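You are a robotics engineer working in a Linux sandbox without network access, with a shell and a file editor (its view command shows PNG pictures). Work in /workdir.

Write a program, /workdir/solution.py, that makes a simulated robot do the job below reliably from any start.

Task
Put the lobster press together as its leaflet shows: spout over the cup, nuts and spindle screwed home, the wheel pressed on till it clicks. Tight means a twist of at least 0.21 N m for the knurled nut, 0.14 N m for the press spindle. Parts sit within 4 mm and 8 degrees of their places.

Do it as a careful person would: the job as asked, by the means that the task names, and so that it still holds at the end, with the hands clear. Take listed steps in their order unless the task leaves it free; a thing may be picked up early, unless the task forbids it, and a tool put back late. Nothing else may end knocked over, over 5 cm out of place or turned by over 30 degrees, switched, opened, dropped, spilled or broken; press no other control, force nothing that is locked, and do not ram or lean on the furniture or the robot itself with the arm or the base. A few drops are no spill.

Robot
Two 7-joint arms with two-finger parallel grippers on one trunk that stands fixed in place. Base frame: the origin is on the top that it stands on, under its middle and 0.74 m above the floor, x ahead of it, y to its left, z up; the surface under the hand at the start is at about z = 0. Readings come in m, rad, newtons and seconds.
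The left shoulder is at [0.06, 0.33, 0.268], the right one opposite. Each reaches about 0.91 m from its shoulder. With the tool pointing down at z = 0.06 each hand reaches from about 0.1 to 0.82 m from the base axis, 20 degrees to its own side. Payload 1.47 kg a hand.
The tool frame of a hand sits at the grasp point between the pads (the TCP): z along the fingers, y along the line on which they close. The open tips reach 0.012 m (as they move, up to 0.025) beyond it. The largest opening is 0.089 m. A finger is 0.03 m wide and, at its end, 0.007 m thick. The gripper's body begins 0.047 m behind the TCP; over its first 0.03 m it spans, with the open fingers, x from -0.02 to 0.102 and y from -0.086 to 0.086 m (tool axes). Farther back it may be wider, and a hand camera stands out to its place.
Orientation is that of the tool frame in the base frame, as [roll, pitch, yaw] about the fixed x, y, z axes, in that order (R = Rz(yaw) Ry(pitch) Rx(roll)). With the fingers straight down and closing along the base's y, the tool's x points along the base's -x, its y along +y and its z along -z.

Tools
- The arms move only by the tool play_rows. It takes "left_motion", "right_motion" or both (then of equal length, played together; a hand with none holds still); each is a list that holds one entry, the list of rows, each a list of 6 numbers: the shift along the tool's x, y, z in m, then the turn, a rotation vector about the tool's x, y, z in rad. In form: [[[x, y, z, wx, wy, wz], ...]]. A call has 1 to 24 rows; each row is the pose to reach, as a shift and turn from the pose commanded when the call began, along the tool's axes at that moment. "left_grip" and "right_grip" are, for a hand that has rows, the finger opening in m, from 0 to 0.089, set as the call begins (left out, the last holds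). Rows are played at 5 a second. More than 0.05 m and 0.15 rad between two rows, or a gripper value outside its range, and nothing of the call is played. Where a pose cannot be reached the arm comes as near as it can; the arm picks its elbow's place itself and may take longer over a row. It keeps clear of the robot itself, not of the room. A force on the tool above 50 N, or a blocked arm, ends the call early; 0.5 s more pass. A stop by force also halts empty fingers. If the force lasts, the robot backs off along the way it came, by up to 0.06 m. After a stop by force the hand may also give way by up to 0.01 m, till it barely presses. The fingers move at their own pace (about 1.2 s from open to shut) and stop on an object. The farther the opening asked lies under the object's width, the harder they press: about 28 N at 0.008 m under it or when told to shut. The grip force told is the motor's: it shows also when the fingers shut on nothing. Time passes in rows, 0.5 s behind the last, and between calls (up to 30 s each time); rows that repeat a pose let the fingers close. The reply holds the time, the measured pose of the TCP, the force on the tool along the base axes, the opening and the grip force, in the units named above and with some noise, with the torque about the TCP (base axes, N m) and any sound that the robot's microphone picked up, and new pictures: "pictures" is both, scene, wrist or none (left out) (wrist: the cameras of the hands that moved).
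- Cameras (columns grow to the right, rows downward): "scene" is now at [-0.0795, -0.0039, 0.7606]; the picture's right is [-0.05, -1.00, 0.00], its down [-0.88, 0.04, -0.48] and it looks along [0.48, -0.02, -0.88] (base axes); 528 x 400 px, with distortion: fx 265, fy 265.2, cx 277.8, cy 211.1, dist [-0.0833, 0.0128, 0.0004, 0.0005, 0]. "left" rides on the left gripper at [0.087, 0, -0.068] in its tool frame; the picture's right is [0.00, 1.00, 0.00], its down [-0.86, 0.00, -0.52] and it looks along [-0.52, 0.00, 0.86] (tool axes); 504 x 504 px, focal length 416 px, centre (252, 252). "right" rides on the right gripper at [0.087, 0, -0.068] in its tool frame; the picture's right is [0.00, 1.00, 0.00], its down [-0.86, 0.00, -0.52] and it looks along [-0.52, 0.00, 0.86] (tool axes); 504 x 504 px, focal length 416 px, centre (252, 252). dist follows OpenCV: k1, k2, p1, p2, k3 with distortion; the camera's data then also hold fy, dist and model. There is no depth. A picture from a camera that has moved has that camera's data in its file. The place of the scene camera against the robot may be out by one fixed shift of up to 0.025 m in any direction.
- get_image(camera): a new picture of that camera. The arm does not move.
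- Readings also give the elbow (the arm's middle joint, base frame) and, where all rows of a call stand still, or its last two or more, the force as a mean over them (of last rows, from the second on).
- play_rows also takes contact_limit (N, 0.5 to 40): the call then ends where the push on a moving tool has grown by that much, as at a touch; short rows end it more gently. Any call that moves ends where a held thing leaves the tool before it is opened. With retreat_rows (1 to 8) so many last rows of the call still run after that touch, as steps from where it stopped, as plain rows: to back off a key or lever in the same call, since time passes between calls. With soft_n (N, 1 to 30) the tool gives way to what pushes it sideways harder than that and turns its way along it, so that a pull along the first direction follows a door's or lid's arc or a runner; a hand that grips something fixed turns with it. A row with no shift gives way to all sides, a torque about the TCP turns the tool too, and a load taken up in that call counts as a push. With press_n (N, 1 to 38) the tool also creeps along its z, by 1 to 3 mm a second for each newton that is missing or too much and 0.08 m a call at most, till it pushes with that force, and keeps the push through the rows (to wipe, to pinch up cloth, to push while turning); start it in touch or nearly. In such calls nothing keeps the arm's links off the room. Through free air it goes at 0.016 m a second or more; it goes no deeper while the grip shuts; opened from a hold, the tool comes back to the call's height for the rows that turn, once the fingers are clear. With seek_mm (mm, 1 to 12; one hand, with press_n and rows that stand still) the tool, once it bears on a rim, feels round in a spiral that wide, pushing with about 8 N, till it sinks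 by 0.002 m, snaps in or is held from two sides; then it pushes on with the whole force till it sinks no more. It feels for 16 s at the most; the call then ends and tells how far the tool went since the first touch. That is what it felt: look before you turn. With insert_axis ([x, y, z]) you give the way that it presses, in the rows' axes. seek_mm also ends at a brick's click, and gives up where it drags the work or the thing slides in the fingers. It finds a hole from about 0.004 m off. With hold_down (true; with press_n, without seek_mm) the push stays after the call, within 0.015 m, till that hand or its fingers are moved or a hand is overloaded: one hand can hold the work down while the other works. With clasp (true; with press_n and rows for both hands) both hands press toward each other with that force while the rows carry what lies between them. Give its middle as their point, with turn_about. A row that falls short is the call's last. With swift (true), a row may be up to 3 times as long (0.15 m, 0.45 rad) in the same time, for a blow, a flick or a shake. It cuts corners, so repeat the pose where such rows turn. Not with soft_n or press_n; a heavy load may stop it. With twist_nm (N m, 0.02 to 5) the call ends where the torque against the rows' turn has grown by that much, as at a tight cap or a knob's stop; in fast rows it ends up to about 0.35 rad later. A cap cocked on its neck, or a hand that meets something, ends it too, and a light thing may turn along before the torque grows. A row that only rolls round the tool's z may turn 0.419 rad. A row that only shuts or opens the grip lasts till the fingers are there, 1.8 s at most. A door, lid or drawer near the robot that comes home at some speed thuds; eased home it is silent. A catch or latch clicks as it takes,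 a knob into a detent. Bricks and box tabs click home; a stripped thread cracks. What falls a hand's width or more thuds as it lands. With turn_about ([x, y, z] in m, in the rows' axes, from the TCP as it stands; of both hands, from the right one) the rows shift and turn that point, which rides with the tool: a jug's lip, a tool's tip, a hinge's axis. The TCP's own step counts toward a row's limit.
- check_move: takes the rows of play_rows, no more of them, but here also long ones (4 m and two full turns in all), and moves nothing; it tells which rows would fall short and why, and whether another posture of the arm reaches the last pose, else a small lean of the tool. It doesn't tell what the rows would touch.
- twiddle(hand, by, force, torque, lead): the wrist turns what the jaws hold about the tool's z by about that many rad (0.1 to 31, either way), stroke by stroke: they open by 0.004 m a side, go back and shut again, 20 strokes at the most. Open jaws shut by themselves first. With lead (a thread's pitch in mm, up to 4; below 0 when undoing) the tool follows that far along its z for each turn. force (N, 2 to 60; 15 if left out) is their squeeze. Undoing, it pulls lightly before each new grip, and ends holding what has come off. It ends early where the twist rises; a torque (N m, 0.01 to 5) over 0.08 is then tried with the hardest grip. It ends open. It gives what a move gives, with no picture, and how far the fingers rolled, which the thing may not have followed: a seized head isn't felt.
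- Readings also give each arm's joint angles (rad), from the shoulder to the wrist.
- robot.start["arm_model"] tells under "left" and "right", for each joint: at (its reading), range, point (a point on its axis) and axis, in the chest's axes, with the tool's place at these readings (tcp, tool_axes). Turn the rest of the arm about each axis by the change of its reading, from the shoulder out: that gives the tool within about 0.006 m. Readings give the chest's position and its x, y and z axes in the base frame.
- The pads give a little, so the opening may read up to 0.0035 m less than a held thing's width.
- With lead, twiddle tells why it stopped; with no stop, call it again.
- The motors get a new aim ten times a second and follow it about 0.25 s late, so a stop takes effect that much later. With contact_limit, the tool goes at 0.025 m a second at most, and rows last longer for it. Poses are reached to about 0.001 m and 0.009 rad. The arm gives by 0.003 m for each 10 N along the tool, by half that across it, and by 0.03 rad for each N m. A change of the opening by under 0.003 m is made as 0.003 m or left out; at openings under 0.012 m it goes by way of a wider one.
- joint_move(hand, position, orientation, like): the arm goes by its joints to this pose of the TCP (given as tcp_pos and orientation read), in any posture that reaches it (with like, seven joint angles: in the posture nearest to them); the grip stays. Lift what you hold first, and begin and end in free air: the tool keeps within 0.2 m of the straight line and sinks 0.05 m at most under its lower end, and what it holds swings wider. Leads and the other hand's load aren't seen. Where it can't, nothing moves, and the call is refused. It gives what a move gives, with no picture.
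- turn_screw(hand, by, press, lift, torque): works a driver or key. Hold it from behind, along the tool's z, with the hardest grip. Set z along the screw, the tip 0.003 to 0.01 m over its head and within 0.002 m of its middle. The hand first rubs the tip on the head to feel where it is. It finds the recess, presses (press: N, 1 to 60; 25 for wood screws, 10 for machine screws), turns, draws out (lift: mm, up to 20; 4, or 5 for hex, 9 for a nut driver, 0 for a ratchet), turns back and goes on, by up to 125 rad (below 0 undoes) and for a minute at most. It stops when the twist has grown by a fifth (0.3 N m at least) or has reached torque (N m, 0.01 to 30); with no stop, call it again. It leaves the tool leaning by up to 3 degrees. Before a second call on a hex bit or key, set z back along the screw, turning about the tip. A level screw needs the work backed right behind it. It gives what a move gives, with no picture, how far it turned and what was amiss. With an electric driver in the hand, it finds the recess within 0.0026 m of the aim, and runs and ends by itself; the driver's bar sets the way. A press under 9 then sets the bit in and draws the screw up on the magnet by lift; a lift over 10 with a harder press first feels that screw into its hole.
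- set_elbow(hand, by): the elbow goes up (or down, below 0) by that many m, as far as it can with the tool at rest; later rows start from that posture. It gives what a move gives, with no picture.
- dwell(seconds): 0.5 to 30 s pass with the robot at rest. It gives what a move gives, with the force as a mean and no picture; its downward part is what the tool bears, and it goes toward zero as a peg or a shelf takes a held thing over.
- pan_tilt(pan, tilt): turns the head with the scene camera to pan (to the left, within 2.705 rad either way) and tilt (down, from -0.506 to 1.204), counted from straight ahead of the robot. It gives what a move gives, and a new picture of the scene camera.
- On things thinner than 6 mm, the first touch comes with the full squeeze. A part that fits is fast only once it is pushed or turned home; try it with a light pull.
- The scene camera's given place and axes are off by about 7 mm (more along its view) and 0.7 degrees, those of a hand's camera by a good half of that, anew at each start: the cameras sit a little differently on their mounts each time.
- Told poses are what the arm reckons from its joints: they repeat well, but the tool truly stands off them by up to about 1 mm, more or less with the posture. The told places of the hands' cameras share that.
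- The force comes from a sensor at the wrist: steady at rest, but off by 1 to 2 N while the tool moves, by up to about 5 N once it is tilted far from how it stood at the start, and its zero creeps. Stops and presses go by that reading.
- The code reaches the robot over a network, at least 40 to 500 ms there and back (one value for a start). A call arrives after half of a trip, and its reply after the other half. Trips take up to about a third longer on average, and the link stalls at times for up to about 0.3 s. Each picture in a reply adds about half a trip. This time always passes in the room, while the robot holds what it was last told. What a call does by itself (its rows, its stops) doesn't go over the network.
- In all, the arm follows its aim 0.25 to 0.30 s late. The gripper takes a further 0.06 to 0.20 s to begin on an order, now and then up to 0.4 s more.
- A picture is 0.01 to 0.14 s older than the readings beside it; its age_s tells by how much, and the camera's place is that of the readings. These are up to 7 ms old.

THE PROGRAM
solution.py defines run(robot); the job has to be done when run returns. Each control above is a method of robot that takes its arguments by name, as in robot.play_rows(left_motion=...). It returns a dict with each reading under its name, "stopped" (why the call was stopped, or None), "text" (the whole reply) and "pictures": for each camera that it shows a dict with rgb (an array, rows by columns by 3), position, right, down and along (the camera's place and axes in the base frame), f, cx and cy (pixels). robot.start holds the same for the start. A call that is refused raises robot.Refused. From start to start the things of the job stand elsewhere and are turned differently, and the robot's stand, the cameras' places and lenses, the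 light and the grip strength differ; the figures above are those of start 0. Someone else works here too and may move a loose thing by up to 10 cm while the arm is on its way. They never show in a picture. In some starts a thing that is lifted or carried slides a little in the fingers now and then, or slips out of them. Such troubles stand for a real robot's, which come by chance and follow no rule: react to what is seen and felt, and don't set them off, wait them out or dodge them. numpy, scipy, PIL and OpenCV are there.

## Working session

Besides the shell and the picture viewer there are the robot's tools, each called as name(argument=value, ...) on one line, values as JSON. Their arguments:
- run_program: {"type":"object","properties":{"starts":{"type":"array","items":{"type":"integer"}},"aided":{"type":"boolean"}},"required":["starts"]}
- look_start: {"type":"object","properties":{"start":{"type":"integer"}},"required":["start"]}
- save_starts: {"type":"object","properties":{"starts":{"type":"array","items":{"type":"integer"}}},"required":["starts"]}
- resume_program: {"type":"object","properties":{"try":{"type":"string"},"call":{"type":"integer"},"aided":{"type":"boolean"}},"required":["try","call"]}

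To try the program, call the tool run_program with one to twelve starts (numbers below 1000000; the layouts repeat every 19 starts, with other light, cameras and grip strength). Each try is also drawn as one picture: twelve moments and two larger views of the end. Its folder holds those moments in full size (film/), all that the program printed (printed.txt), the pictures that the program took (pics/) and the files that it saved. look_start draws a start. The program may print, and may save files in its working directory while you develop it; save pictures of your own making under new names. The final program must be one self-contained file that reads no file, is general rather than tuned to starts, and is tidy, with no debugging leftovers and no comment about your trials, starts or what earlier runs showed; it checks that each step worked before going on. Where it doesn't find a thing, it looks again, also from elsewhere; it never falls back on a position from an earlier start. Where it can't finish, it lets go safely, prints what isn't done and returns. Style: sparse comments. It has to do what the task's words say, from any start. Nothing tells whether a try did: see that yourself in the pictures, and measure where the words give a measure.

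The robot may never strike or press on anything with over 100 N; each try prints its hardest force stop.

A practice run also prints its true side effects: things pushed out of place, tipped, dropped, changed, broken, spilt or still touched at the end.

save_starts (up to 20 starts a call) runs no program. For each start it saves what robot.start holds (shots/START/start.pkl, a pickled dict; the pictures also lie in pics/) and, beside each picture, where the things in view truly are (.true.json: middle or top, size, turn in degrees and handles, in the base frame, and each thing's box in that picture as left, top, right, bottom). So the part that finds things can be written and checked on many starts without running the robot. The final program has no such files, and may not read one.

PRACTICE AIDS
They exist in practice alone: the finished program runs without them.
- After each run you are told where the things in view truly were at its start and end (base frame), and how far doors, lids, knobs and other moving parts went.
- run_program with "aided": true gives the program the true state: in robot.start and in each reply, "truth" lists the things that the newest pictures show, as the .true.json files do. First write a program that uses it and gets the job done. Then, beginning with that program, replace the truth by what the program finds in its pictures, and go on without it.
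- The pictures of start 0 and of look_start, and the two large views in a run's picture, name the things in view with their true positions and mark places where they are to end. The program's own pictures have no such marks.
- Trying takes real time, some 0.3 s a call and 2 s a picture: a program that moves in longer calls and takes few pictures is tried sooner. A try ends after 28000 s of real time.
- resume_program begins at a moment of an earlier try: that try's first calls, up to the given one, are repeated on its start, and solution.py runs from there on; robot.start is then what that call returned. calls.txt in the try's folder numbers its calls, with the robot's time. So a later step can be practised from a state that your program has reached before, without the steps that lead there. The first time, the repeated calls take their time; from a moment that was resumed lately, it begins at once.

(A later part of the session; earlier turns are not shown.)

run_program(starts=[0], aided=true)

```text
start 0: the program ran to its end; ended at 402 s after 198 calls; force stops 0; side effects: none; picture: runs/009_start0/film.png
truly, at the start (base frame, m): juice pot middle [0.39, 0.245, 0.033], turned -28.0 degrees; strainer basket middle [0.463, 0.413, 0.041], turned -158.0 degrees; press ram middle [0.278, 0.39, 0.049], turned -132.0 degrees; sauce cup middle [0.149, 0.093, 0.016], turned 6.0 degrees; column foot middle [0.392, -0.283, 0.017], turned -138.0 degrees; fluted column middle [0.415, -0.142, 0.058], turned -91.0 degrees; column foot middle [0.219, 0.099, 0.009], turned 83.0 degrees; fluted column middle [0.413, -0.202, 0.058], turned -91.0 degrees; press bridge middle [0.173, -0.17, 0.009], turned -85.0 degrees; knurled nut middle [0.253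, -0.055, 0.013], turned 127.0 degrees; knurled nut middle [0.55, -0.223, 0.013], turned 85.0 degrees; press spindle middle [0.468, -0.053, 0.029], turned -169.0 degrees; hand wheel middle [0.268, -0.368, 0.015], turned -25.0 degrees; lobster press leaflet middle [0.619, 0.095, 0.133], turned -87.0 degrees; parts board middle [0.333, -0.22, 0.019], turned -91.0 degrees
truly, at the end (base frame, m): juice pot middle [0.372, 0.053, 0.053], turned -92.0 degrees; strainer basket middle [0.386, 0.052, 0.065], turned -170.0 degrees; press ram middle [0.385, 0.051, 0.077], turned -129.0 degrees; sauce cup middle [0.304, 0.054, 0.038], turned 10.0 degrees; column foot middle [0.386, -0.026, 0.029], turned -173.0 degrees; fluted column middle [0.386, 0.134, 0.088], turned -107.0 degrees; column foot middle [0.386, 0.134, 0.029], turned 96.0 degrees; fluted column middle [0.386, -0.027, 0.088], turned -92.0 degrees; press bridge middle [0.503, 0.058, 0.009], turned -80.0 degrees; knurled nut middle [0.386, 0.134, 0.174], turned 90.0 degrees; knurled nut middle [0.55, -0.223, 0.013], turned 85.0 degrees; press spindle middle [0.468, -0.053, 0.029], turned -169.0 degrees; hand wheel middle [0.268, -0.367, 0.015], turned -25.0 degrees; lobster press leaflet middle [0.638, 0.095, 0.133], turned -90.0 degrees; parts board middle [0.333, -0.22, 0.019], turned -91.0 degrees
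 commanded pose now lies on the row's line, as far along as the tool got
    down # 192 t 348.7 z 0.1927 F [-3.0, -1.3, -2.2] T [0.1, -0.05, 0.01] gap 0.0281 []
   seat [-1.0641, 0.5323, 6.0091]
    turn # 193 t 350.3 z 0.1926 F [-1.7, 0.1, 3.3] T [0.08, 0.0, 0.03] gap 0.0281 []
[0.0359, 0.3323, 5.9091] 1.51
    turn # 194 t 352.0 z 0.1922 F [-1.3, -2.6, 4.7] T [0.05, 0.04, 0.05] gap 0.0281 []
[0.4359, -0.9677, 5.5091] 0.735
    turn # 195 t 353.6 z 0.1921 F [-2.0, -4.8, 4.3] T [0.05, 0.01, 0.05] gap 0.0281 []
[-0.0641, -2.1677, 5.4091] -0.033
clock: 353.6
left_tcp_pos: [0.387, 0.133, 0.1921]
left_orientation: [-3.14, -0.023, -0.824]
left_contact_force: [-2.0, -4.8, 4.3]
left_torque: [0.05, 0.01, 0.05]
left_finger_gap: 0.0281
left_grip_force: 27.6
left_joint angles: [1.36, -0.377, -0.771, 2.423, -0.307, 0.995, -0.033]
left_elbow: [0.081, 0.409, 0.5539]
right_tcp_pos: [0.4783, -0.3697, 0.4107]
right_orientation: [-3.137, -0.002, -0.74]
right_contact_force: [-0.3, -0.6, 0.1]
right_torque: [0.08, -0.04, 0.0]
right_finger_gap: 0.0359
right_grip_force: 0.1
right_joint angles: [-0.171, -0.164, 0.066, 1.693, 0.014, 1.607, 0.635]
right_elbow: [0.064, -0.3269, 0.5659]
left joints allow a turn about the tool's z of: [3.665, -3.316]
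chest position: [-0.0001, 0.0, 0.2681]
chest axes: [[1.0, 0.0, 0.0001], [0.0, 1.0, 0.0], [-0.0001, 0.0, 1.0]]
head pan, tilt: [-0.049, 1.075]
  call 196 twiddle t 372.8 None
clock: 372.8
left_tcp_pos: [0.386, 0.1344, 0.1913]
left_orientation: [-3.129, 0.021, 2.595]
left_contact_force: [-0.2, -0.2, 0.2]
left_mean force: [-0.47, -0.66, -0.52]
left_torque: [0.02, -0.01, 0.02]
left_finger_gap: 0.0425
left_grip_force: 0.0
left_joint angles: [1.436, -0.415, -0.843, 2.426, -0.353, 1.005, -2.864]
left_elbow: [0.0871, 0.4209, 0.5499]
right_tcp_pos: [0.4783, -0.3698, 0.4107]
ri
    twiddle # 196 t 372.8 z 0.1913 F [-0.2, -0.2, 0.2] T [0.02, -0.01, 0.02] gap 0.0425 []
[-1.0641, -0.7677, 4.6091] -2.864
  call 197 twiddle t 401.1 None
clock: 401.1
left_tcp_pos: [0.3862, 0.1346, 0.1896]
left_orientation: [-3.124, 0.016, 2.878]
left_contact_force: [-0.3, -0.4, 0.1]
left_mean force: [-0.27, -0.56, 0.12]
left_torque: [0.04, -0.02, 0.01]
left_finger_gap: 0.0425
left_grip_force: 0.1
left_joint angles: [1.182, -0.33, -0.616, 2.435, -0.215, 0.97, -2.695]
left_elbow: [0.067, 0.3921, 0.559]
right_tcp_pos: [0.4783, -0.3697, 0.4107]
right_
    twiddle # 197 t 401.1 z 0.1896 F [-0.3, -0.4, 0.1] T [0.04, -0.02, 0.01] gap 0.0425 []
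[-0.8641, -0.5677, 2.9091] -2.695
```

```bash
cd /workdir; grep -v "^left_\|^right_\|^chest\|^head\|^clock" runs/009_start0/printed.txt | cut -c1-190 | head -175
```

```text
right [0.0, -0.0023, 0.0023] [0.0052, -0.002, -0.0016] [0.3872, 0.0553, 0.0] 0.0041
left [-0.0004, -0.0059, -0.0004] [-0.0118, -0.0022, -0.0021] [0.3871, 0.0547, 0.0] 0.0051
== cup right cost 0.5363 lean 0 open 0.056 0.056 cpu 0.2318
   fit1 [1.9282, 1.028, -0.9958] 0.6963
   fit2 [-0.4705, 0.1248, -1.5351] 0.7281 [0.0017, -0.0013, 1.0]
   miss [0.3848, 0.891, -0.1023]
    gripped # 23 t 55.9 z 0.031 F [-0.3, -0.5, 0.5] T [0.06, -0.05, 0.0] gap 0.0425 []
   yoff 0.8752
    lifted # 24 t 57.9 z 0.0711 F [-0.2, 0.0, -0.3] T [0.0, -0.03, 0.0] gap 0.0425 []
   inhand [-2.3272, -1.0671, 1.1914] [0.0001, -0.0338, 0.0007] 0.6743 0.7044 view 9
   base [0.8309, 0.4652, -0.4033] 0.5983 0.341
   above [0.4454, -0.4794, -0.079] [0.0038, -0.0058, 0.0023]
    above # 28 t 65.7 z 0.0663 F [-0.1, -0.2, -0.4] T [0.02, -0.01, 0.01] gap 0.0425 []
  call 30 play_rows t 68.0 stopped in row 5 (right hand): the force on the tool changed by as much as was asked; the commanded pose now lies on the row's line, as far along as the tool go
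    down # 30 t 68.0 z 0.056 F [0.0, -0.2, -0.5] T [0.03, 0.0, 0.01] gap 0.0425 []
   seat [0.0454, -0.1794, 1.621]
    open # 31 t 69.2 z 0.0558 F [-0.2, -0.2, -0.1] T [0.02, -0.02, 0.01] gap 0.0559 []
    up # 32 t 71.0 z 0.1316 F [0.0, -0.3, -0.2] T [0.03, -0.01, 0.01] gap 0.0559 []
   placed [-0.0966, 0.464, 0.1834] 0.6467 0.9575
== pot left cost 0.3263 lean 0 open 0.024 0.024 cpu 0.3582
   fit1 [-0.7522, 0.251, -0.6937] 0.6969
   fit2 [-0.3206, -0.0959, -2.4479] 0.744 [-0.0023, 0.0025, 1.0]
   miss [0.0152, -0.7076, 0.6217]
    gripped # 42 t 88.5 z 0.0579 F [0.0, 0.4, 0.0] T [-0.03, -0.02, -0.02] gap 0.0056 []
   yoff 0.736
    lifted # 43 t 90.5 z 0.098 F [-0.1, -0.2, -2.9] T [0.12, -0.09, 0.0] gap 0.0056 []
   inhand [0.9916, 0.5966, 0.348] [-0.0061, -0.0101, 0.0059] 0.7832 0.4053 view 14
   base [0.2506, 1.0162, -0.0915] 0.7077 0.317
   above [0.2615, -0.1852, -0.3622] [-0.0026, -0.0009, -0.001]
    above # 47 t 99.0 z 0.0927 F [0.0, 0.1, -2.7] T [-0.04, -0.12, 0.01] gap 0.0056 []
    down # 49 t 101.6 z 0.0786 F [0.1, -0.1, -1.2] T [-0.02, -0.07, 0.0] gap 0.0056 []
   seat [0.0615, 0.1148, -2.4622]
    open # 50 t 103.0 z 0.0773 F [-0.2, -0.2, -0.1] T [0.01, -0.04, 0.0] gap 0.0241 []
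    up # 51 t 104.8 z 0.1524 F [-0.1, -0.1, -0.6] T [0.01, 0.01, 0.0] gap 0.0241 []
   placed [0.8549, -0.0485, -0.3412] 0.6503 0.8709
== basket left cost 0.6196 lean 0 open 0.089 0.089 cpu 0.0776
   fit1 [0.1597, 1.8512, 0.3984] 0.7667
   fit2 [-0.2766, 0.3209, -1.46] 0.6885 [0.0014, 0.0062, 1.0]
   miss [0.5057, 0.5254, 0.9685]
    gripped # 59 t 117.9 z 0.081 F [0.0, -0.2, 0.1] T [0.01, 0.0, 0.01] gap 0.0818 []
   yoff 0.1815
    lifted # 60 t 119.9 z 0.1212 F [-0.2, 0.0, -1.8] T [-0.01, -0.02, 0.0] gap 0.0818 []
   inhand [0.2649, 0.1562, 2.1816] [-0.0032, -0.0077, 0.0006] 0.789 0.7798 view 19
   base [-0.5681, 0.3718, -2.0144] 0.7133 0.4647
   above [-0.0197, 0.5122, -0.1425] [-0.0017, 0.001, 0.0]
    above # 65 t 130.2 z 0.1751 F [0.1, 0.0, -1.6] T [-0.01, 0.01, 0.01] gap 0.0818 []
  call 67 play_rows t 134.9 stopped in row 12 (left hand): the force on the tool changed by as much as was asked; the commanded pose now lies on the row's line, as far along as the tool go
    down # 67 t 134.9 z 0.105 F [0.1, -0.3, -1.5] T [0.04, 0.02, 0.01] gap 0.0818 []
   seat [0.8803, -0.0878, -0.2425]
    open # 68 t 136.1 z 0.105 F [0.1, -0.4, 0.2] T [0.05, 0.01, 0.01] gap 0.0888 []
    up # 69 t 137.9 z 0.1805 F [-0.1, -0.2, -0.1] T [0.02, -0.01, 0.0] gap 0.0888 []
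   placed [0.6215, 0.6482, -0.0098] 0.61 0.84
== ram left cost 1.2126 lean 0 open 0.0418 0.0418 cpu 0.5157
   fit1 [0.1602, 0.7047, -0.5459] 0.7766
   fit2 [0.1143, 0.2443, -1.4984] 0.7777 [0.0011, 0.0038, 1.0]
   miss [0.7131, 0.2588, 0.1402]
    gripped # 77 t 149.6 z 0.101 F [-0.4, -0.3, 0.1] T [0.0, 0.01, 0.01] gap 0.0281 []
   yoff -0.5472
    lifted # 78 t 151.6 z 0.1412 F [0.2, -0.4, -1.7] T [0.04, 0.03, 0.01] gap 0.0281 []
   inhand [-0.2686, 0.2428, 0.5841] [-0.0015, -0.022, -0.0002] 0.7857 0.8734 view 24
   base [-0.5075, -0.3002, -1.8822] 0.7467 0.5536
   above [0.7092, -0.3731, 0.2538] [-0.0029, -0.0022, 0.0]
    above # 82 t 160.0 z 0.214 F [0.0, -0.2, -1.6] T [0.03, 0.01, 0.01] gap 0.0281 []
  call 84 play_rows t 165.2 stopped in row 14 (left hand): the force on the tool changed by as much as was asked; the commanded pose now lies on the row's line, as far along as the tool go
    down # 84 t 165.2 z 0.1298 F [0.0, 0.0, -0.1] T [-0.01, -0.04, 0.01] gap 0.0281 []
   seat [-0.1908, 0.0269, 2.0538]
    open # 85 t 166.6 z 0.1299 F [-0.1, -0.2, 0.3] T [0.02, -0.01, 0.01] gap 0.0422 []
    up # 86 t 168.3 z 0.2052 F [-0.1, 0.1, 0.0] T [-0.01, 0.0, 0.01] gap 0.0422 []
   placed [-0.6241, -1.027, 2.4277] 0.7644 0.6432
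== foot right cost 0.5098 lean 0 open 0.0458 0.0458 cpu 0.5219
   fit1 [1.8697, 0.2162, -0.5732] 0.7212
   fit2 [0.0538, -0.1704, 0.2354] 0.7172 [-0.0007, 0.0006, 1.0]
   miss [0.0958, 0.9364, 0.4328]
    gripped # 96 t 187.7 z 0.0288 F [-0.5, -0.9, 0.2] T [0.1, -0.03, 0.01] gap 0.0311 []
   yoff 0.5596
    lifted # 97 t 189.7 z 0.0689 F [-0.3, -0.7, -1.0] T [0.11, -0.04, 0.01] gap 0.0311 []
   inhand [0.3763, -2.0693, 0.3186] [0.0264, -0.008, 0.0] 0.7322 0.6893 view 29
   base [0.2626, 0.6575, -0.4752] 0.8503 0.3527
   above [-0.0729, 0.0707, -0.632] [-0.0002, 0.0034, -0.0002]
    above # 101 t 196.3 z 0.2034 F [-0.4, -0.6, -1.0] T [0.09, -0.05, 0.01] gap 0.0311 []
    down # 103 t 200.6 z 0.1328 F [1.4, -3.0, 0.0] T [0.06, -0.08, 0.01] gap 0.0311 []
   seat [0.8271, -0.7293, 0.768]
    open # 104 t 202.2 z 0.1324 F [-0.3, -0.8, 0.0] T [0.12, -0.05, 0.0] gap 0.0455 []
    up # 105 t 204.0 z 0.2082 F [-0.4, -0.8, 0.1] T [0.12, -0.06, 0.01] gap 0.0455 []
   placed [0.7535, 0.1901, -2.8982] 0.6164 0.6989
== foot right cost 0.7778 lean 0 open 0.0458 0.0458 cpu 0.2144
   fit1 [2.0046, 0.3375, 0.049] 0.5086
   fit2 [0.452, -0.19, -0.0557] 0.5767 [-0.0009, 0.0006, 1.0]
   miss [0.3681, -0.4648, 0.6017]
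    gripped # 114 t 218.6 z 0.0373 F [-0.8, -0.8, 0.4] T [0.07, -0.02, 0.02] gap 0.0318 []
   yoff -0.2845
    lifted # 115 t 220.6 z 0.0774 F [-0.2, -0.5, -1.0] T [0.08, -0.02, 0.0] gap 0.0318 []
   inhand [1.3106, -1.7243, 0.4908] [0.001, 0.0159, 0.0] 0.7044 0.7135 view 34
   base [-0.3732, 0.6101, -1.4603] 0.7807 0.666
   above [0.7781, 0.0629, -0.3604] [0.0032, -0.0005, -0.002]
    above # 119 t 227.8 z 0.203 F [-0.2, -0.6, -0.7] T [0.09, -0.02, 0.01] gap 0.0318 []
  call 121 play_rows t 229.8 stopped in row 3 (right hand): the force on the tool changed by as much as was asked; the commanded pose now lies on the row's line, as far along as the tool go
    down # 121 t 229.8 z 0.1974 F [0.0, -0.6, -0.8] T [0.09, 0.01, 0.01] gap 0.0318 []
   seat [-0.0219, 0.2629, 66.0396]
    open # 122 t 231.1 z 0.1973 F [-0.1, -0.6, 0.1] T [0.09, -0.01, 0.0] gap 0.0462 []
    up # 123 t 232.9 z 0.2721 F [-0.1, -0.5, 0.0] T [0.09, -0.01, 0.01] gap 0.0462 []
   placed [0.8844, -0.1773, -1.0807] 0.6594 0.7097
== column right cost 0.1835 lean 0 open 0.036 0.036 cpu 0.1982
   fit1 [2.1053, 0.0553, 0.4651] 0.7397
   fit2 [0.0929, -0.2445, 0.2676] 0.746 [0.0006, -0.001, 1.0]
   miss [0.6396, 0.096, -0.1827]
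    gripped # 131 t 242.7 z 0.1113 F [-1.1, -0.8, 0.3] T [0.08, 0.09, 0.02] gap 0.0215 []
   yoff 0.2618
    lifted # 132 t 244.7 z 0.1517 F [-0.2, -0.6, -1.9] T [0.08, -0.02, 0.0] gap 0.0215 []
   inhand [-0.2737, -1.4569, -0.2682] [-0.0071, -0.0209, 0.0] 0.8143 0.7619 view 39
   base [0.238, 1.2224, 0.7441] 0.8739 0.4002
   above [0.4276, 0.0475, -0.5426] [-0.0018, 0.0008, 0.001]
    above # 136 t 251.9 z 0.2775 F [0.0, -0.4, -1.7] T [0.07, 0.0, 0.01] gap 0.0215 []
  call 138 play_rows t 255.4 stopped in row 8 (right hand): the force on the tool changed by as much as was asked; the commanded pose now lies on the row's line, as far along as the tool go
    down # 138 t 255.4 z 0.2344 F [-0.1, -1.8, -1.8] T [-0.02, -0.02, 0.0] gap 0.0211 []
   seat [1.0276, -0.5525, 93.3574]
    open # 139 t 256.8 z 0.2346 F [-0.2, -0.7, 0.1] T [0.1, -0.02, 0.01] gap 0.0359 []
    up # 140 t 258.6 z 0.3093 F [-0.1, -0.7, -0.1] T [0.09, -0.01, 0.01] gap 0.0359 []
   placed [0.8244, -1.2957, 0.9545] 0.7987 0.9313
== column right cost 0.1833 lean 0 open 0.036 0.036 cpu 0.0993
   fit1 [2.6161, 0.2827, 0.5549] 0.704
   fit2 [0.2105, -0.5291, 0.0643] 0.7213 [0.0009, -0.0004, 1.0]
   miss [0.2824, 0.486, 0.0308]
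    gripped # 148 t 269.5 z 0.1117 F [-1.0, -0.8, 0.7] T [0.02, 0.05, 0.01] gap 0.0215 []
   yoff -0.4526
    lifted # 149 t 271.5 z 0.1518 F [-0.2, -0.6, -1.8] T [0.09, -0.03, 0.0] gap 0.0215 []
   inhand [-0.4923, -1.3172, 0.3791] [-0.0062, -0.0183, -0.0002] 0.7209 0.7619 view 44
   base [-1.0277, 0.5991, -0.5699] 0.7439 0.6229
   above [0.9023, -0.2708, -0.0919] [-0.0047, -0.0018, -0.003]
    above # 153 t 278.2 z 0.2778 F [0.0, -0.5, -1.8] T [0.07, -0.03, 0.0] gap 0.0215 []
  call 155 play_rows t 282.2 stopped in row 9 (right hand): the force on the tool changed by as much as was asked; the commanded pose now lies on the row's line, as far along as the tool go
    down # 155 t 282.2 z 0.2251 F [0.6, -2.2, -1.7] T [0.02, -0.05, 0.0] gap 0.0211 []
   seat [0.8023, -0.5708, 84.2081]
    open # 156 t 283.6 z 0.2253 F [-0.3, -0.5, 0.1] T [0.08, -0.03, 0.01] gap 0.0359 []
    up # 157 t 285.4 z 0.3004 F [-0.2, -0.5, 0.0] T [0.08, -0.04, 0.01] gap 0.0359 []
   placed [1.0408, -1.5922, 1.4657] 0.7469 0.9375
== bridge left cost 1.6137 lean 0.35 open 0.044 0.044 cpu 0.2687
   fit1 [0.069, 2.5566, -1.077] 0.7309
   fit2 [-0.0869, -1.6194, -2.0809] 0.713 [-0.0002, 0.0017, 1.0]
   miss [0.2189, 0.499, 0.6246]
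    gripped # 168 t 309.4 z 0.0288 F [-0.6, 0.2, 3.9] T [0.31, 0.03, 0.05] gap 0.03 []
   yoff 0.2714
    lifted # 169 t 311.4 z 0.0677 F [-0.2, -0.1, -2.6] T [0.01, 0.0, 0.03] gap 0.03 []
   inhand [0.0661, -0.1684, 1.5959] [0.001, -0.0136, -0.0001] 0.6759 0.6304 view 49
   base [1.2614, 0.4217, -0.6803] 0.7492 0.0574
   above [0.1427, 0.4393, 0.9234] [-0.0013, -0.002, -0.0004]
    above # 173 t 318.8 z 0.2087 F [-0.3, -0.2, -2.3] T [0.04, -0.01, 0.04] gap 0.03 []
  call 175 play_rows t 321.2 stopped in row 6 (left hand): the force on the tool changed by as much as was asked; the commanded pose now lies on the row's line, as far along as the tool got
    down # 175 t 321.2 z 0.1968 F [-0.3, -0.5, -0.9] T [0.12, 0.01, 0.03] gap 0.03 []
   seat [0.0427, -0.1607, 26.0234]
    open # 176 t 322.6 z 0.1969 F [-0.2, -0.1, 0.3] T [0.01, 0.01, 0.04] gap 0.0437 []
    up # 177 t 324.4 z 0.2717 F [-0.2, -0.4, 0.2] T [0.06, 0.0, 0.03] gap 0.0437 []
   placed [1.3117, -0.4399, -1.3089] 0.2446 0.5925
== nut left cost 0.4463 lean 0 open 0.043 0.043 cpu 0.3911
   fit1 [3.2587, 1.7799, -0.2412] 0.904
   fit2 [0.0047, -0.0119, -0.1742] 0.7379 [-0.0001, 0.0001, 1.0]
   miss [0.3399, -0.3698, 0.0405]
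    gripped # 185 t 336.9 z 0.0279 F [-0.3, 0.0, 0.4] T [0.03, -0.03, 0.02] gap 0.0285 []
   yoff -0.376
    lifted # 186 t 339.0 z 0.0687 F [-0.4, -0.1, -0.7] T [0.0, -0.04, 0.02] gap 0.0285 []
   inhand [-0.129, -0.2368, 1.6168] [-0.0002, -0.0152, -0.0004] 0.5209 0.5638 view 54
   base [-0.0747, 1.1371, 0.7519] 0.7484 0.5218
   above [0.4359, -0.0677, 0.0091] [0.0028, 0.0037, -0.0039]
    above # 190 t 346.4 z 0.2057 F [-0.3, -0.5, -0.4] T [0.07, -0.03, 0.02] gap 0.0285 []
  call 192 play_rows t 348.7 stopped in row 5 (left hand): the force on the tool changed by as much as was asked; the commanded pose now lies on the row's line, as far along as the tool got
    down # 192 t 348.7 z 0.1927 F [-3.0, -1.3, -2.2] T [0.1, -0.05, 0.01] gap 0.0281 []
   seat [-1.0641, 0.5323, 6.0091]
    turn # 193 t 350.3 z 0.1926 F [-1.7, 0.1, 3.3] T [0.08, 0.0, 0.03] gap 0.0281 []
[0.0359, 0.3323, 5.9091] 1.51
    turn # 194 t 352.0 z 0.1922 F [-1.3, -2.6, 4.7] T [0.05, 0.04, 0.05] gap 0.0281 []
[0.4359, -0.9677, 5.5091] 0.735
    turn # 195 t 353.6 z 0.1921 F [-2.0, -4.8, 4.3] T [0.05, 0.01, 0.05] gap 0.0281 []
[-0.0641, -2.1677, 5.4091] -0.033
left joints allow a turn about the tool's z of: [3.665, -3.316]
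  call 196 twiddle t 372.8 None
```

View /workdir/runs/009_start0/film.png

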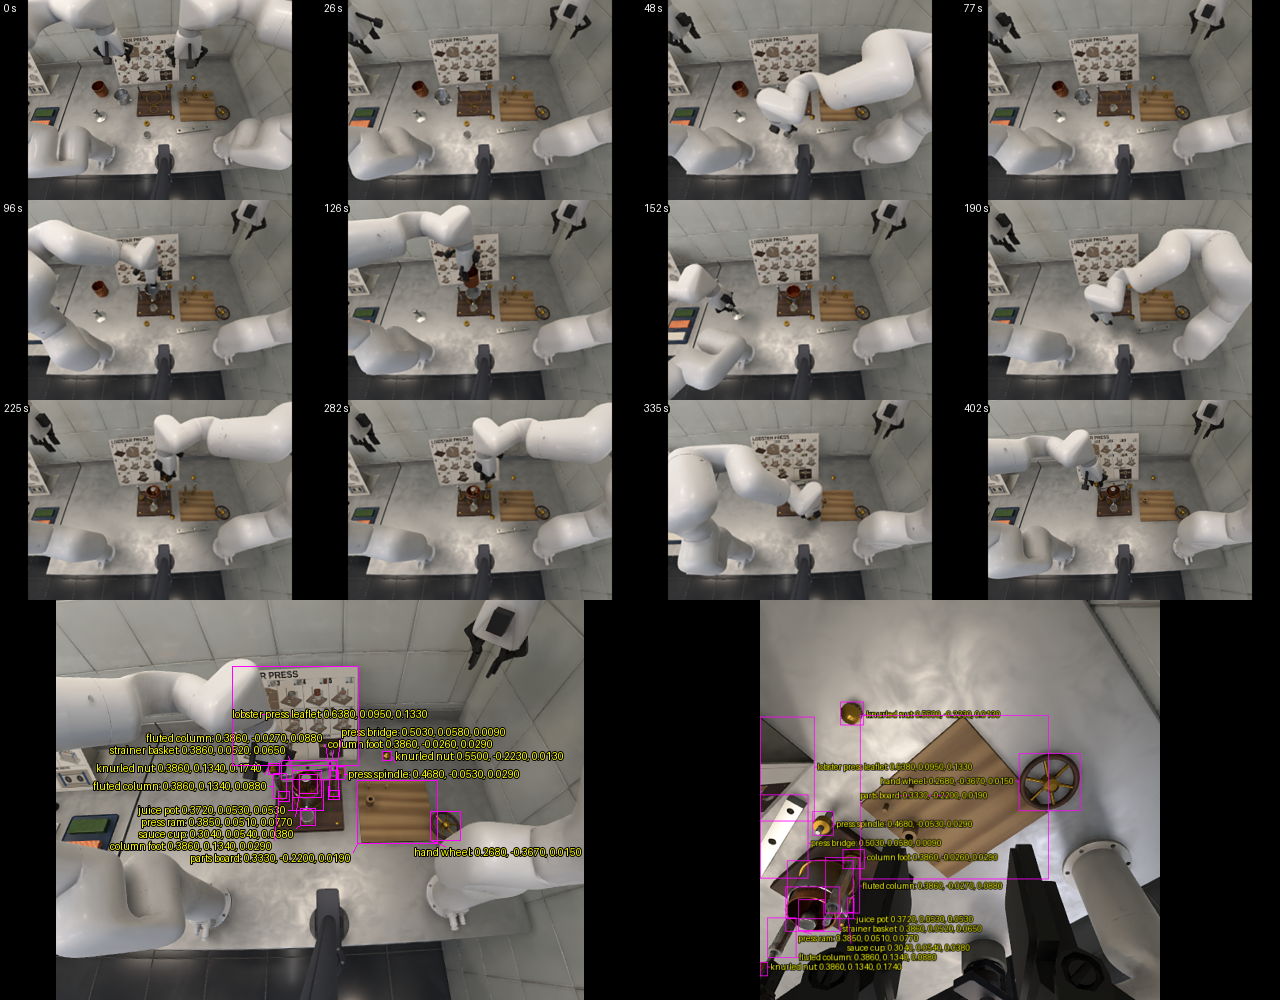

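```bash
cd /workdir; wc -l src/*.py dev/*.py; cat src/a_util.py src/b_shape.py src/b_tparts.py
```

```text
  103 src/a_util.py
  207 src/b_shape.py
   72 src/b_tparts.py
  224 src/c_vision.py
  100 src/d_kin.py
   76 src/e_world.py
  211 src/f_hand.py
  104 src/g_eyes.py
  122 src/h_grasp.py
    8 dev/all.py
   40 dev/base0.py
  268 dev/base1.py
   64 dev/dims.py
   23 dev/hooks.py
   49 dev/joint.py
   25 dev/kin0.py
   76 dev/p_phys.py
   19 dev/p_survey.py
   30 dev/viz.py
 1821 total
"""Assembles the lobster press with two arms, guided by the hand cameras and by touch."""
import math
from functools import cached_property

import cv2
import numpy as np
from scipy.spatial.transform import Rotation

HANDS = ("left", "right")
UP = np.array([0.0, 0.0, 1.0])
DOWN = np.diag([-1.0, 1.0, -1.0])
MM = 0.001


def vec(*values):
    return np.array(values, float)


def norm(v):
    return np.linalg.norm(v, axis=-1)


def unit(v):
    return v / np.maximum(norm(v)[..., None], 1e-12)


def rot(w):
    return Rotation.from_rotvec(w).as_matrix()


def rotvec(R):
    return Rotation.from_matrix(R).as_rotvec()


def yaw_rot(a):
    return rot(UP * a)


def heading(a):
    return vec(math.cos(a), math.sin(a), 0.0)


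def wrap(a):
    return (a + math.pi) % math.tau - math.pi


def angle(a, b):
    return math.atan2(norm(np.cross(a, b)), a @ b)


def swing(a, b):
    """The smallest rotation that takes direction a to direction b."""
    axis = np.cross(a, b)
    if norm(axis) < 1e-9:
        axis = np.cross(a, [0.6, 0.8, 0.0] if abs(a[2]) > 0.5 else UP)
    return rot(unit(axis) * angle(a, b))


class Pose:
    def __init__(self, p=(0, 0, 0), R=np.eye(3)):
        self.p, self.R = np.array(p, float), np.array(R, float)

    def __matmul__(self, other):
        return Pose(self.p + self.R @ other.p, self.R @ other.R)

    def __call__(self, points):
        return np.asarray(points) @ self.R.T + self.p

    def local(self, points):
        return (np.asarray(points) - self.p) @ self.R

    def inv(self):
        return Pose(-self.p @ self.R, self.R.T)

    def shifted(self, d):
        return Pose(self.p + d, self.R)

    def raised(self, dz):
        return self.shifted(UP * dz)

    def turned(self, R, about=None):
        about = self.p if about is None else about
        return Pose(about + R @ (self.p - about), R @ self.R)

    def toward(self, other, s):
        return Pose(self.p + s * (other.p - self.p), rot(s * rotvec(other.R @ self.R.T)) @ self.R)

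    def gap_to(self, other):
        return norm(other.p - self.p), norm(rotvec(other.R @ self.R.T))

    @property
    def axis(self):
        return self.R[:, 2]

    @property
    def yaw(self):
        return math.atan2(self.R[1, 0], self.R[0, 0])


def tool_down(yaw, lean=0.0):
    """Fingers down with the camera facing along yaw; lean swings the tips toward that heading."""
    return yaw_rot(yaw) @ rot([0, -lean, 0]) @ DOWN


# ---------------------------------------------------------------- shapes (given in mm)

def spaced(points, step):
    """Evenly spread points on a polyline, and its direction at each."""
    points = np.asarray(points, float)
    along = np.r_[0, np.cumsum(norm(np.diff(points, axis=0)))]
    count = max(2, round(along[-1] / step))
    s = (np.arange(count) + 0.5) * along[-1] / count
    piece = np.searchsorted(along, s) - 1
    direction = unit(points[piece + 1] - points[piece])
    return points[piece] + direction * (s - along[piece])[:, None], direction


def hoop(radius, z, x=0.0, y=0.0):
    a = np.linspace(0, math.tau, 121)
    return np.c_[x + radius * np.cos(a), y + radius * np.sin(a), np.full_like(a, z)]


class Lathe:
    """A body of revolution, from its outline as (radius, height), counterclockwise."""
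    CELL = 0.25 * MM

    def __init__(self, outline, at=(0, 0, 0), stuff="steel", hole=False):
        self.outline, self.at = np.array(outline, float) * MM, np.array(at, float) * MM
        self.stuff, self.hole = stuff, hole
        self.low = vec(0, self.outline[:, 1].min() - 4 * MM)
        self.high = self.outline.max(0) + 4 * MM

    @cached_property
    def table(self):
        grid = np.stack(np.meshgrid(*(np.arange(a, b + self.CELL, self.CELL)
                                      for a, b in zip(self.low, self.high)), indexing="ij"), -1)
        nearest, inside = np.full(grid.shape[:2], 9.0), np.zeros(grid.shape[:2], bool)
        for a, b in zip(self.outline, np.roll(self.outline, -1, 0)):
            if a[0] or b[0]:
                s = np.clip((grid - a) @ (b - a) / ((b - a) @ (b - a)), 0, 1)
                nearest = np.minimum(nearest, norm(grid - a - s[..., None] * (b - a)))
            if a[1] != b[1]:
                s = (grid[..., 1] + 1e-7 - a[1]) / (b[1] - a[1])
                inside ^= (s >= 0) & (s < 1) & (grid[..., 0] < a[0] + s * (b[0] - a[0]))
        return np.where(inside, -nearest, nearest)

    def distance(self, points):
        d = points - self.at
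        r, z = np.hypot(d[..., 0], d[..., 1]), d[..., 2]
        rc, zc = np.minimum(r, self.high[0]), np.clip(z, self.low[1], self.high[1])
        near = self.table[(rc / self.CELL + 0.5).astype(int), ((zc - self.low[1]) / self.CELL + 0.5).astype(int)]
        return np.where((r > rc) | (z != zc), np.hypot(near, np.hypot(r - rc, z - zc)), near)

    def flanks(self):
        for a, b in zip(self.outline, np.roll(self.outline, -1, 0)):
            if a[0] or b[0]:
                yield a, b

    def contour(self, eye, step):
        eye = eye - self.at
        reach, bearing = math.hypot(eye[0], eye[1]), math.atan2(eye[1], eye[0])
        for a, b in self.flanks():
            dr, dz = b - a
            if dz < step * 0.8 or reach < 1e-6 or self.hole:
                continue
            c = (a[0] + dr * (eye[2] - a[1]) / dz) / reach
            if abs(c) < 0.97:
                for sign in (-1, 1):
                    out = heading(bearing + sign * math.acos(c))
                    yield spaced([self.at + out * r + UP * z for r, z in (a, b)], step)

    def skin(self, step):
        for a, b in self.flanks():
            for r, z in np.linspace(a, b, 2 + int(norm(b - a) / step))[:-1]:
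                yield spaced(hoop(max(r, 1e-4), z), step)[0] + self.at


class Tube:
    hole = False

    def __init__(self, line, radius, stuff="steel"):
        self.line, self.radius, self.stuff = np.array(line, float) * MM, radius * MM, stuff

    def distance(self, points):
        nearest = 9.0
        for a, b in zip(self.line, self.line[1:]):
            s = np.clip((points - a) @ (b - a) / ((b - a) @ (b - a)), 0, 1)
            nearest = np.minimum(nearest, norm(points - a - s[..., None] * (b - a)))
        return nearest - self.radius

    def contour(self, eye, step):
        middle, along = spaced(self.line, step)
        aside = unit(np.cross(along, eye - middle)) * self.radius
        return (middle + aside, along), (middle - aside, along)

    def skin(self, step):
        middle, along = spaced(self.line, step)
        aside = unit(np.cross(along, UP + 0.01))
        return [middle + self.radius * d for d in (aside, -aside, np.cross(aside, along), np.cross(along, aside))]


class Torus(Tube):
    def __init__(self, major, z, radius, stuff):
        super().__init__(hoop(major, z), radius, stuff)
        self.major, self.z = major * MM, z * MM

    def distance(self, points):
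        return np.hypot(norm(points[..., :2]) - self.major, points[..., 2] - self.z) - self.radius


class Block:
    hole = False

    def __init__(self, low, high, stuff="steel", frame=Pose()):
        self.low, self.high = np.array(low, float) * MM, np.array(high, float) * MM
        self.stuff, self.frame = stuff, frame

    def distance(self, points):
        d = np.abs(self.frame.local(points) - (self.low + self.high) / 2) - (self.high - self.low) / 2
        return norm(np.maximum(d, 0)) + np.minimum(d.max(-1), 0)

    def corners(self):
        return self.frame([np.where([i & 1, i & 2, i & 4], self.high, self.low) for i in range(8)])

    def lines(self):
        c = self.corners() / MM
        return [c[[i, i | bit]] for i in range(8) for bit in (1, 2, 4) if not i & bit]

    def contour(self, eye, step):
        return ()

    def skin(self, step):
        grid = np.stack(np.meshgrid(*(np.linspace(a, b, 2 + int((b - a) / step))
                                      for a, b in zip(self.low, self.high))), -1).reshape(-1, 3)
        return [self.frame(grid[(np.isclose(grid, self.low) | np.isclose(grid, self.high)).any(1)])]


class Shape:
    """Solids with the sharp edges that show on them. Turning it by `period` about z changes nothing."""

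    def __init__(self, name, solids, lines, period=0.0, step=2.0):
        self.name, self.solids, self.period, self.step = name, solids, period, step * MM
        self.lines = [np.array(line, float) * MM for line in lines]
        self.creases = [spaced(line, self.step) for line in self.lines]
        skins = [np.vstack(list(s.skin(2.5 * self.step))) for s in solids if not s.hole]
        self.skin = np.vstack(skins)
        self.skin_stuff = np.repeat([s.stuff for s in solids if not s.hole], [len(s) for s in skins])
        self.middle = (self.skin.min(0) + self.skin.max(0)) / 2
        if period < 4:
            self.middle[:2] = 0
        self.size = norm(self.skin - self.middle).max()
        self.sketches = {}

    def distance(self, points, bored=True):
        d = np.min([s.distance(points) for s in self.solids if not s.hole], 0)
        for s in self.solids:
            if s.hole and bored:
                d = np.maximum(d, -s.distance(points))
        return d

    def hides(self, points, eye):
        """Which points this shape covers, seen from the eye (all in its own frame)."""
        way = unit(eye - points)
        near = np.einsum("ij,ij->i", self.middle - points, way)
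        half = np.sqrt(np.maximum(self.size ** 2 - norm(self.middle - points) ** 2 + near ** 2, 0))
        first, last = np.maximum(near - half, 0), np.minimum(near + half, norm(eye - points))
        hidden = np.zeros(len(points), bool)
        open_ = np.flatnonzero(last > first)
        t = first[open_] + 0.8 * MM
        for _ in range(30):
            if not len(open_):
                break
            d = self.distance(points[open_] + t[:, None] * way[open_])
            hidden[open_[d < -0.3 * MM]] = True
            t = t + np.maximum(d, 1.5 * MM)
            keep = (d >= -0.3 * MM) & (t < last[open_])
            open_, t = open_[keep], t[keep]
        return hidden

    def edges(self, eye):
        """Visible edge points and their directions, in the shape's own frame."""
        pieces = self.creases + [piece for s in self.solids for piece in s.contour(eye, self.step)]
        points, along = (np.vstack(x) for x in zip(*pieces))
        seen = ~self.hides(points, eye)
        return points[seen], along[seen]

    def sketch(self, eye):
        """A few of the edges seen from about this direction."""
        key = tuple(np.round(7 * unit(eye - self.middle)).astype(int))
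        if key not in self.sketches:
            points, along = self.edges(self.middle + max(0.4, 3.5 * self.size) * unit(vec(*key) + 0.01))
            some = np.linspace(0, len(points) - 1, min(len(points), 72)).astype(int)
            self.sketches[key] = points[some], along[some]
        return self.sketches[key]


class Thing:
    def __init__(self, shape, pose, score=0.0):
        self.shape, self.pose, self.score = shape, pose, score

    @property
    def middle(self):
        return self.pose(self.shape.middle)

    def distance(self, points):
        return self.shape.distance(self.pose.local(points))

    def hides(self, points, eye):
        return self.shape.hides(self.pose.local(points), self.pose.local(eye))



# ---------------------------------------------------------------- the press (sizes in mm)

def rings(*pairs, x=0.0, y=0.0):
    return [hoop(r, z, x, y) for r, z in pairs]


def vessel(name, foot, rim, height, stuff, step, spout=()):
    wall, floor = 2.45, 3.2
    body = Lathe([(0, 0), (foot, 0), (rim, height), (rim - wall, height), (foot - wall, floor), (0, floor)], stuff=stuff)
    edges = rings((rim, height), (rim - wall, height), (foot, 0), (foot - wall, floor))
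    return Shape(name, [body, *spout], edges, math.tau if spout else 0.0, step)


def make_base():
    slab = Block((-118, -106, 0), (59.5, 106, 19.5), "dark")
    solids, lines = [slab], slab.lines()
    for inner, outer, x in ((47.2, 51, 0), (21.4, 25.2, -82)):
        solids.append(Lathe([(inner, 20), (outer, 20), (outer, 25), (inner, 25)], (x, 0, 0), "brass"))
        lines += rings((inner, 25), (outer, 25), (inner, 20), (outer, 20), x=x)
    for y in (-80, 80):
        solids.append(Lathe([(0, 20), (4.7, 20), (4.7, 156), (5, 156.5), (5, 167), (4, 168), (0, 168)], (0, y, 0)))
        lines += rings((4.5, 167.6), y=y)
    return Shape("base", solids, lines, math.tau, 3)


def make_board():
    plate = Block((-109.5, -114.5, 0), (109.5, 114.5, 8), "wood")
    holder = Lathe([(6.5, 8), (12.5, 8), (12.5, 37), (6.5, 37)], (22, 80, 0), "wood")
    pegs = [Lathe([(0, 8), (4.5, 8), (4.5, 24), (0, 24)], (80, y, 0), "wood") for y in (20, 80)]
    return Shape("board", [plate, holder, *pegs], plate.lines(), math.tau, 4)


def make_leaflet():
    sheet = Block((0, -210, 0), (1, 210, 297), "paper", Pose(R=rot([0, 0.468, 0])))
    flap = Block((0, -210, 0), (193, 210, 1), "paper")
    return Shape("leaflet", [sheet, flap], [sheet.lines()[i] for i in (1, 2, 6, 9)], math.tau, 8)


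def make_bridge():
    bar = Block((-98, -15, 0), (98, 15, 18))
    holes = (-80, 5.6), (0, 6.7), (80, 5.6)
    bores = [Lathe([(0, -2), (r, -2), (r, 20), (0, 20)], (x, 0, 0), hole=True) for x, r in holes]
    lines = bar.lines() + [line for x, r in holes for line in rings((r, 18), (r, 0), x=x)]
    return Shape("bridge", [bar, *bores], lines, math.pi, 2.5)


def make_wheel():
    hub = Lathe([(0, 0), (12, 0), (12, 21.5), (6.6, 27), (0, 27)], stuff="brass")
    spokes = [Tube([heading(a) * r + UP * 8.3 for r in (12, 39.5)], 2.1, "brass") for a in np.arange(6) * math.pi / 3]
    return Shape("wheel", [Torus(44, 8.3, 4.7, "dark"), hub, *spokes], rings((12, 21.5), (12, 0)), math.pi / 3, 2.5)


BASE, BOARD, LEAFLET, BRIDGE, WHEEL = make_base(), make_board(), make_leaflet(), make_bridge(), make_wheel()
CUP = vessel("cup", 20.1, 21.25, 31, "steel", 2)
POT = vessel("pot", 46.1, 46.1, 65.6, "steel", 3, [Tube([(46, 0, 44), (60, 0, 47), (74, 0, 42)], 3.5)])
BASKET = vessel("basket", 41, 41, 82, "copper", 3)
RAM = Shape("ram", [Lathe([(0, 0), (36.5, 0), (36.5, 6.3), (8.8, 10), (8.8, 79.5), (12.4, 79.5), (13.9, 81),
                           (13.9, 96.7), (12.4, 98.2), (0, 98.2)])],
            rings((36.5, 0), (36.5, 6.3), (13.9, 81), (13.3, 97.6)), step=2.5)
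FOOT = Shape("foot", [Lathe([(5.5, 0), (15.8, 0), (15.8, 18), (5.5, 18)], stuff="brass")],
             rings((15.7, 0.3), (15.7, 17.7), (5.8, 0), (5.8, 18), (15.8, 9)), step=1.5)
COLUMN = Shape("column", [Lathe([(5.5, 0), (11.1, 0), (11.1, 6), (10.2, 7), (10.2, 93), (11.1, 94), (11.1, 100),
                                 (5.5, 100)])], rings((11.1, 0), (11.1, 100), (5.9, 0), (5.9, 100)))
NUT = Shape("nut", [Lathe([(5.2, 0), (11.9, 0), (14.4, 3.3), (14.4, 16.5), (4, 24), (0, 25), (0, 14), (5.2, 14)],
                          stuff="brass")], rings((11.9, 0), (14.4, 16.5), (5.2, 0)), step=1.5)
SPINDLE = Shape("spindle", [Lathe([(0, 0), (4.2, 0), (5.9, 3), (5.9, 28.5), (0, 28.5)]),
                            Lathe([(0, 28.5), (13.8, 28.5), (13.8, 42.5), (0, 42.5)], stuff="brass"),
                            Lathe([(0, 42.5), (4.8, 42.5), (4.8, 57), (3.8, 58), (0, 58)])],
                rings((4.2, 0), (13.8, 28.5), (13.8, 42.5), (3.8, 58)), step=1.5)
KIT = {BASKET: 1, WHEEL: 1, POT: 1, BRIDGE: 1, RAM: 1, COLUMN: 2, SPINDLE: 1, FOOT: 2, NUT: 2, CUP: 1}
```

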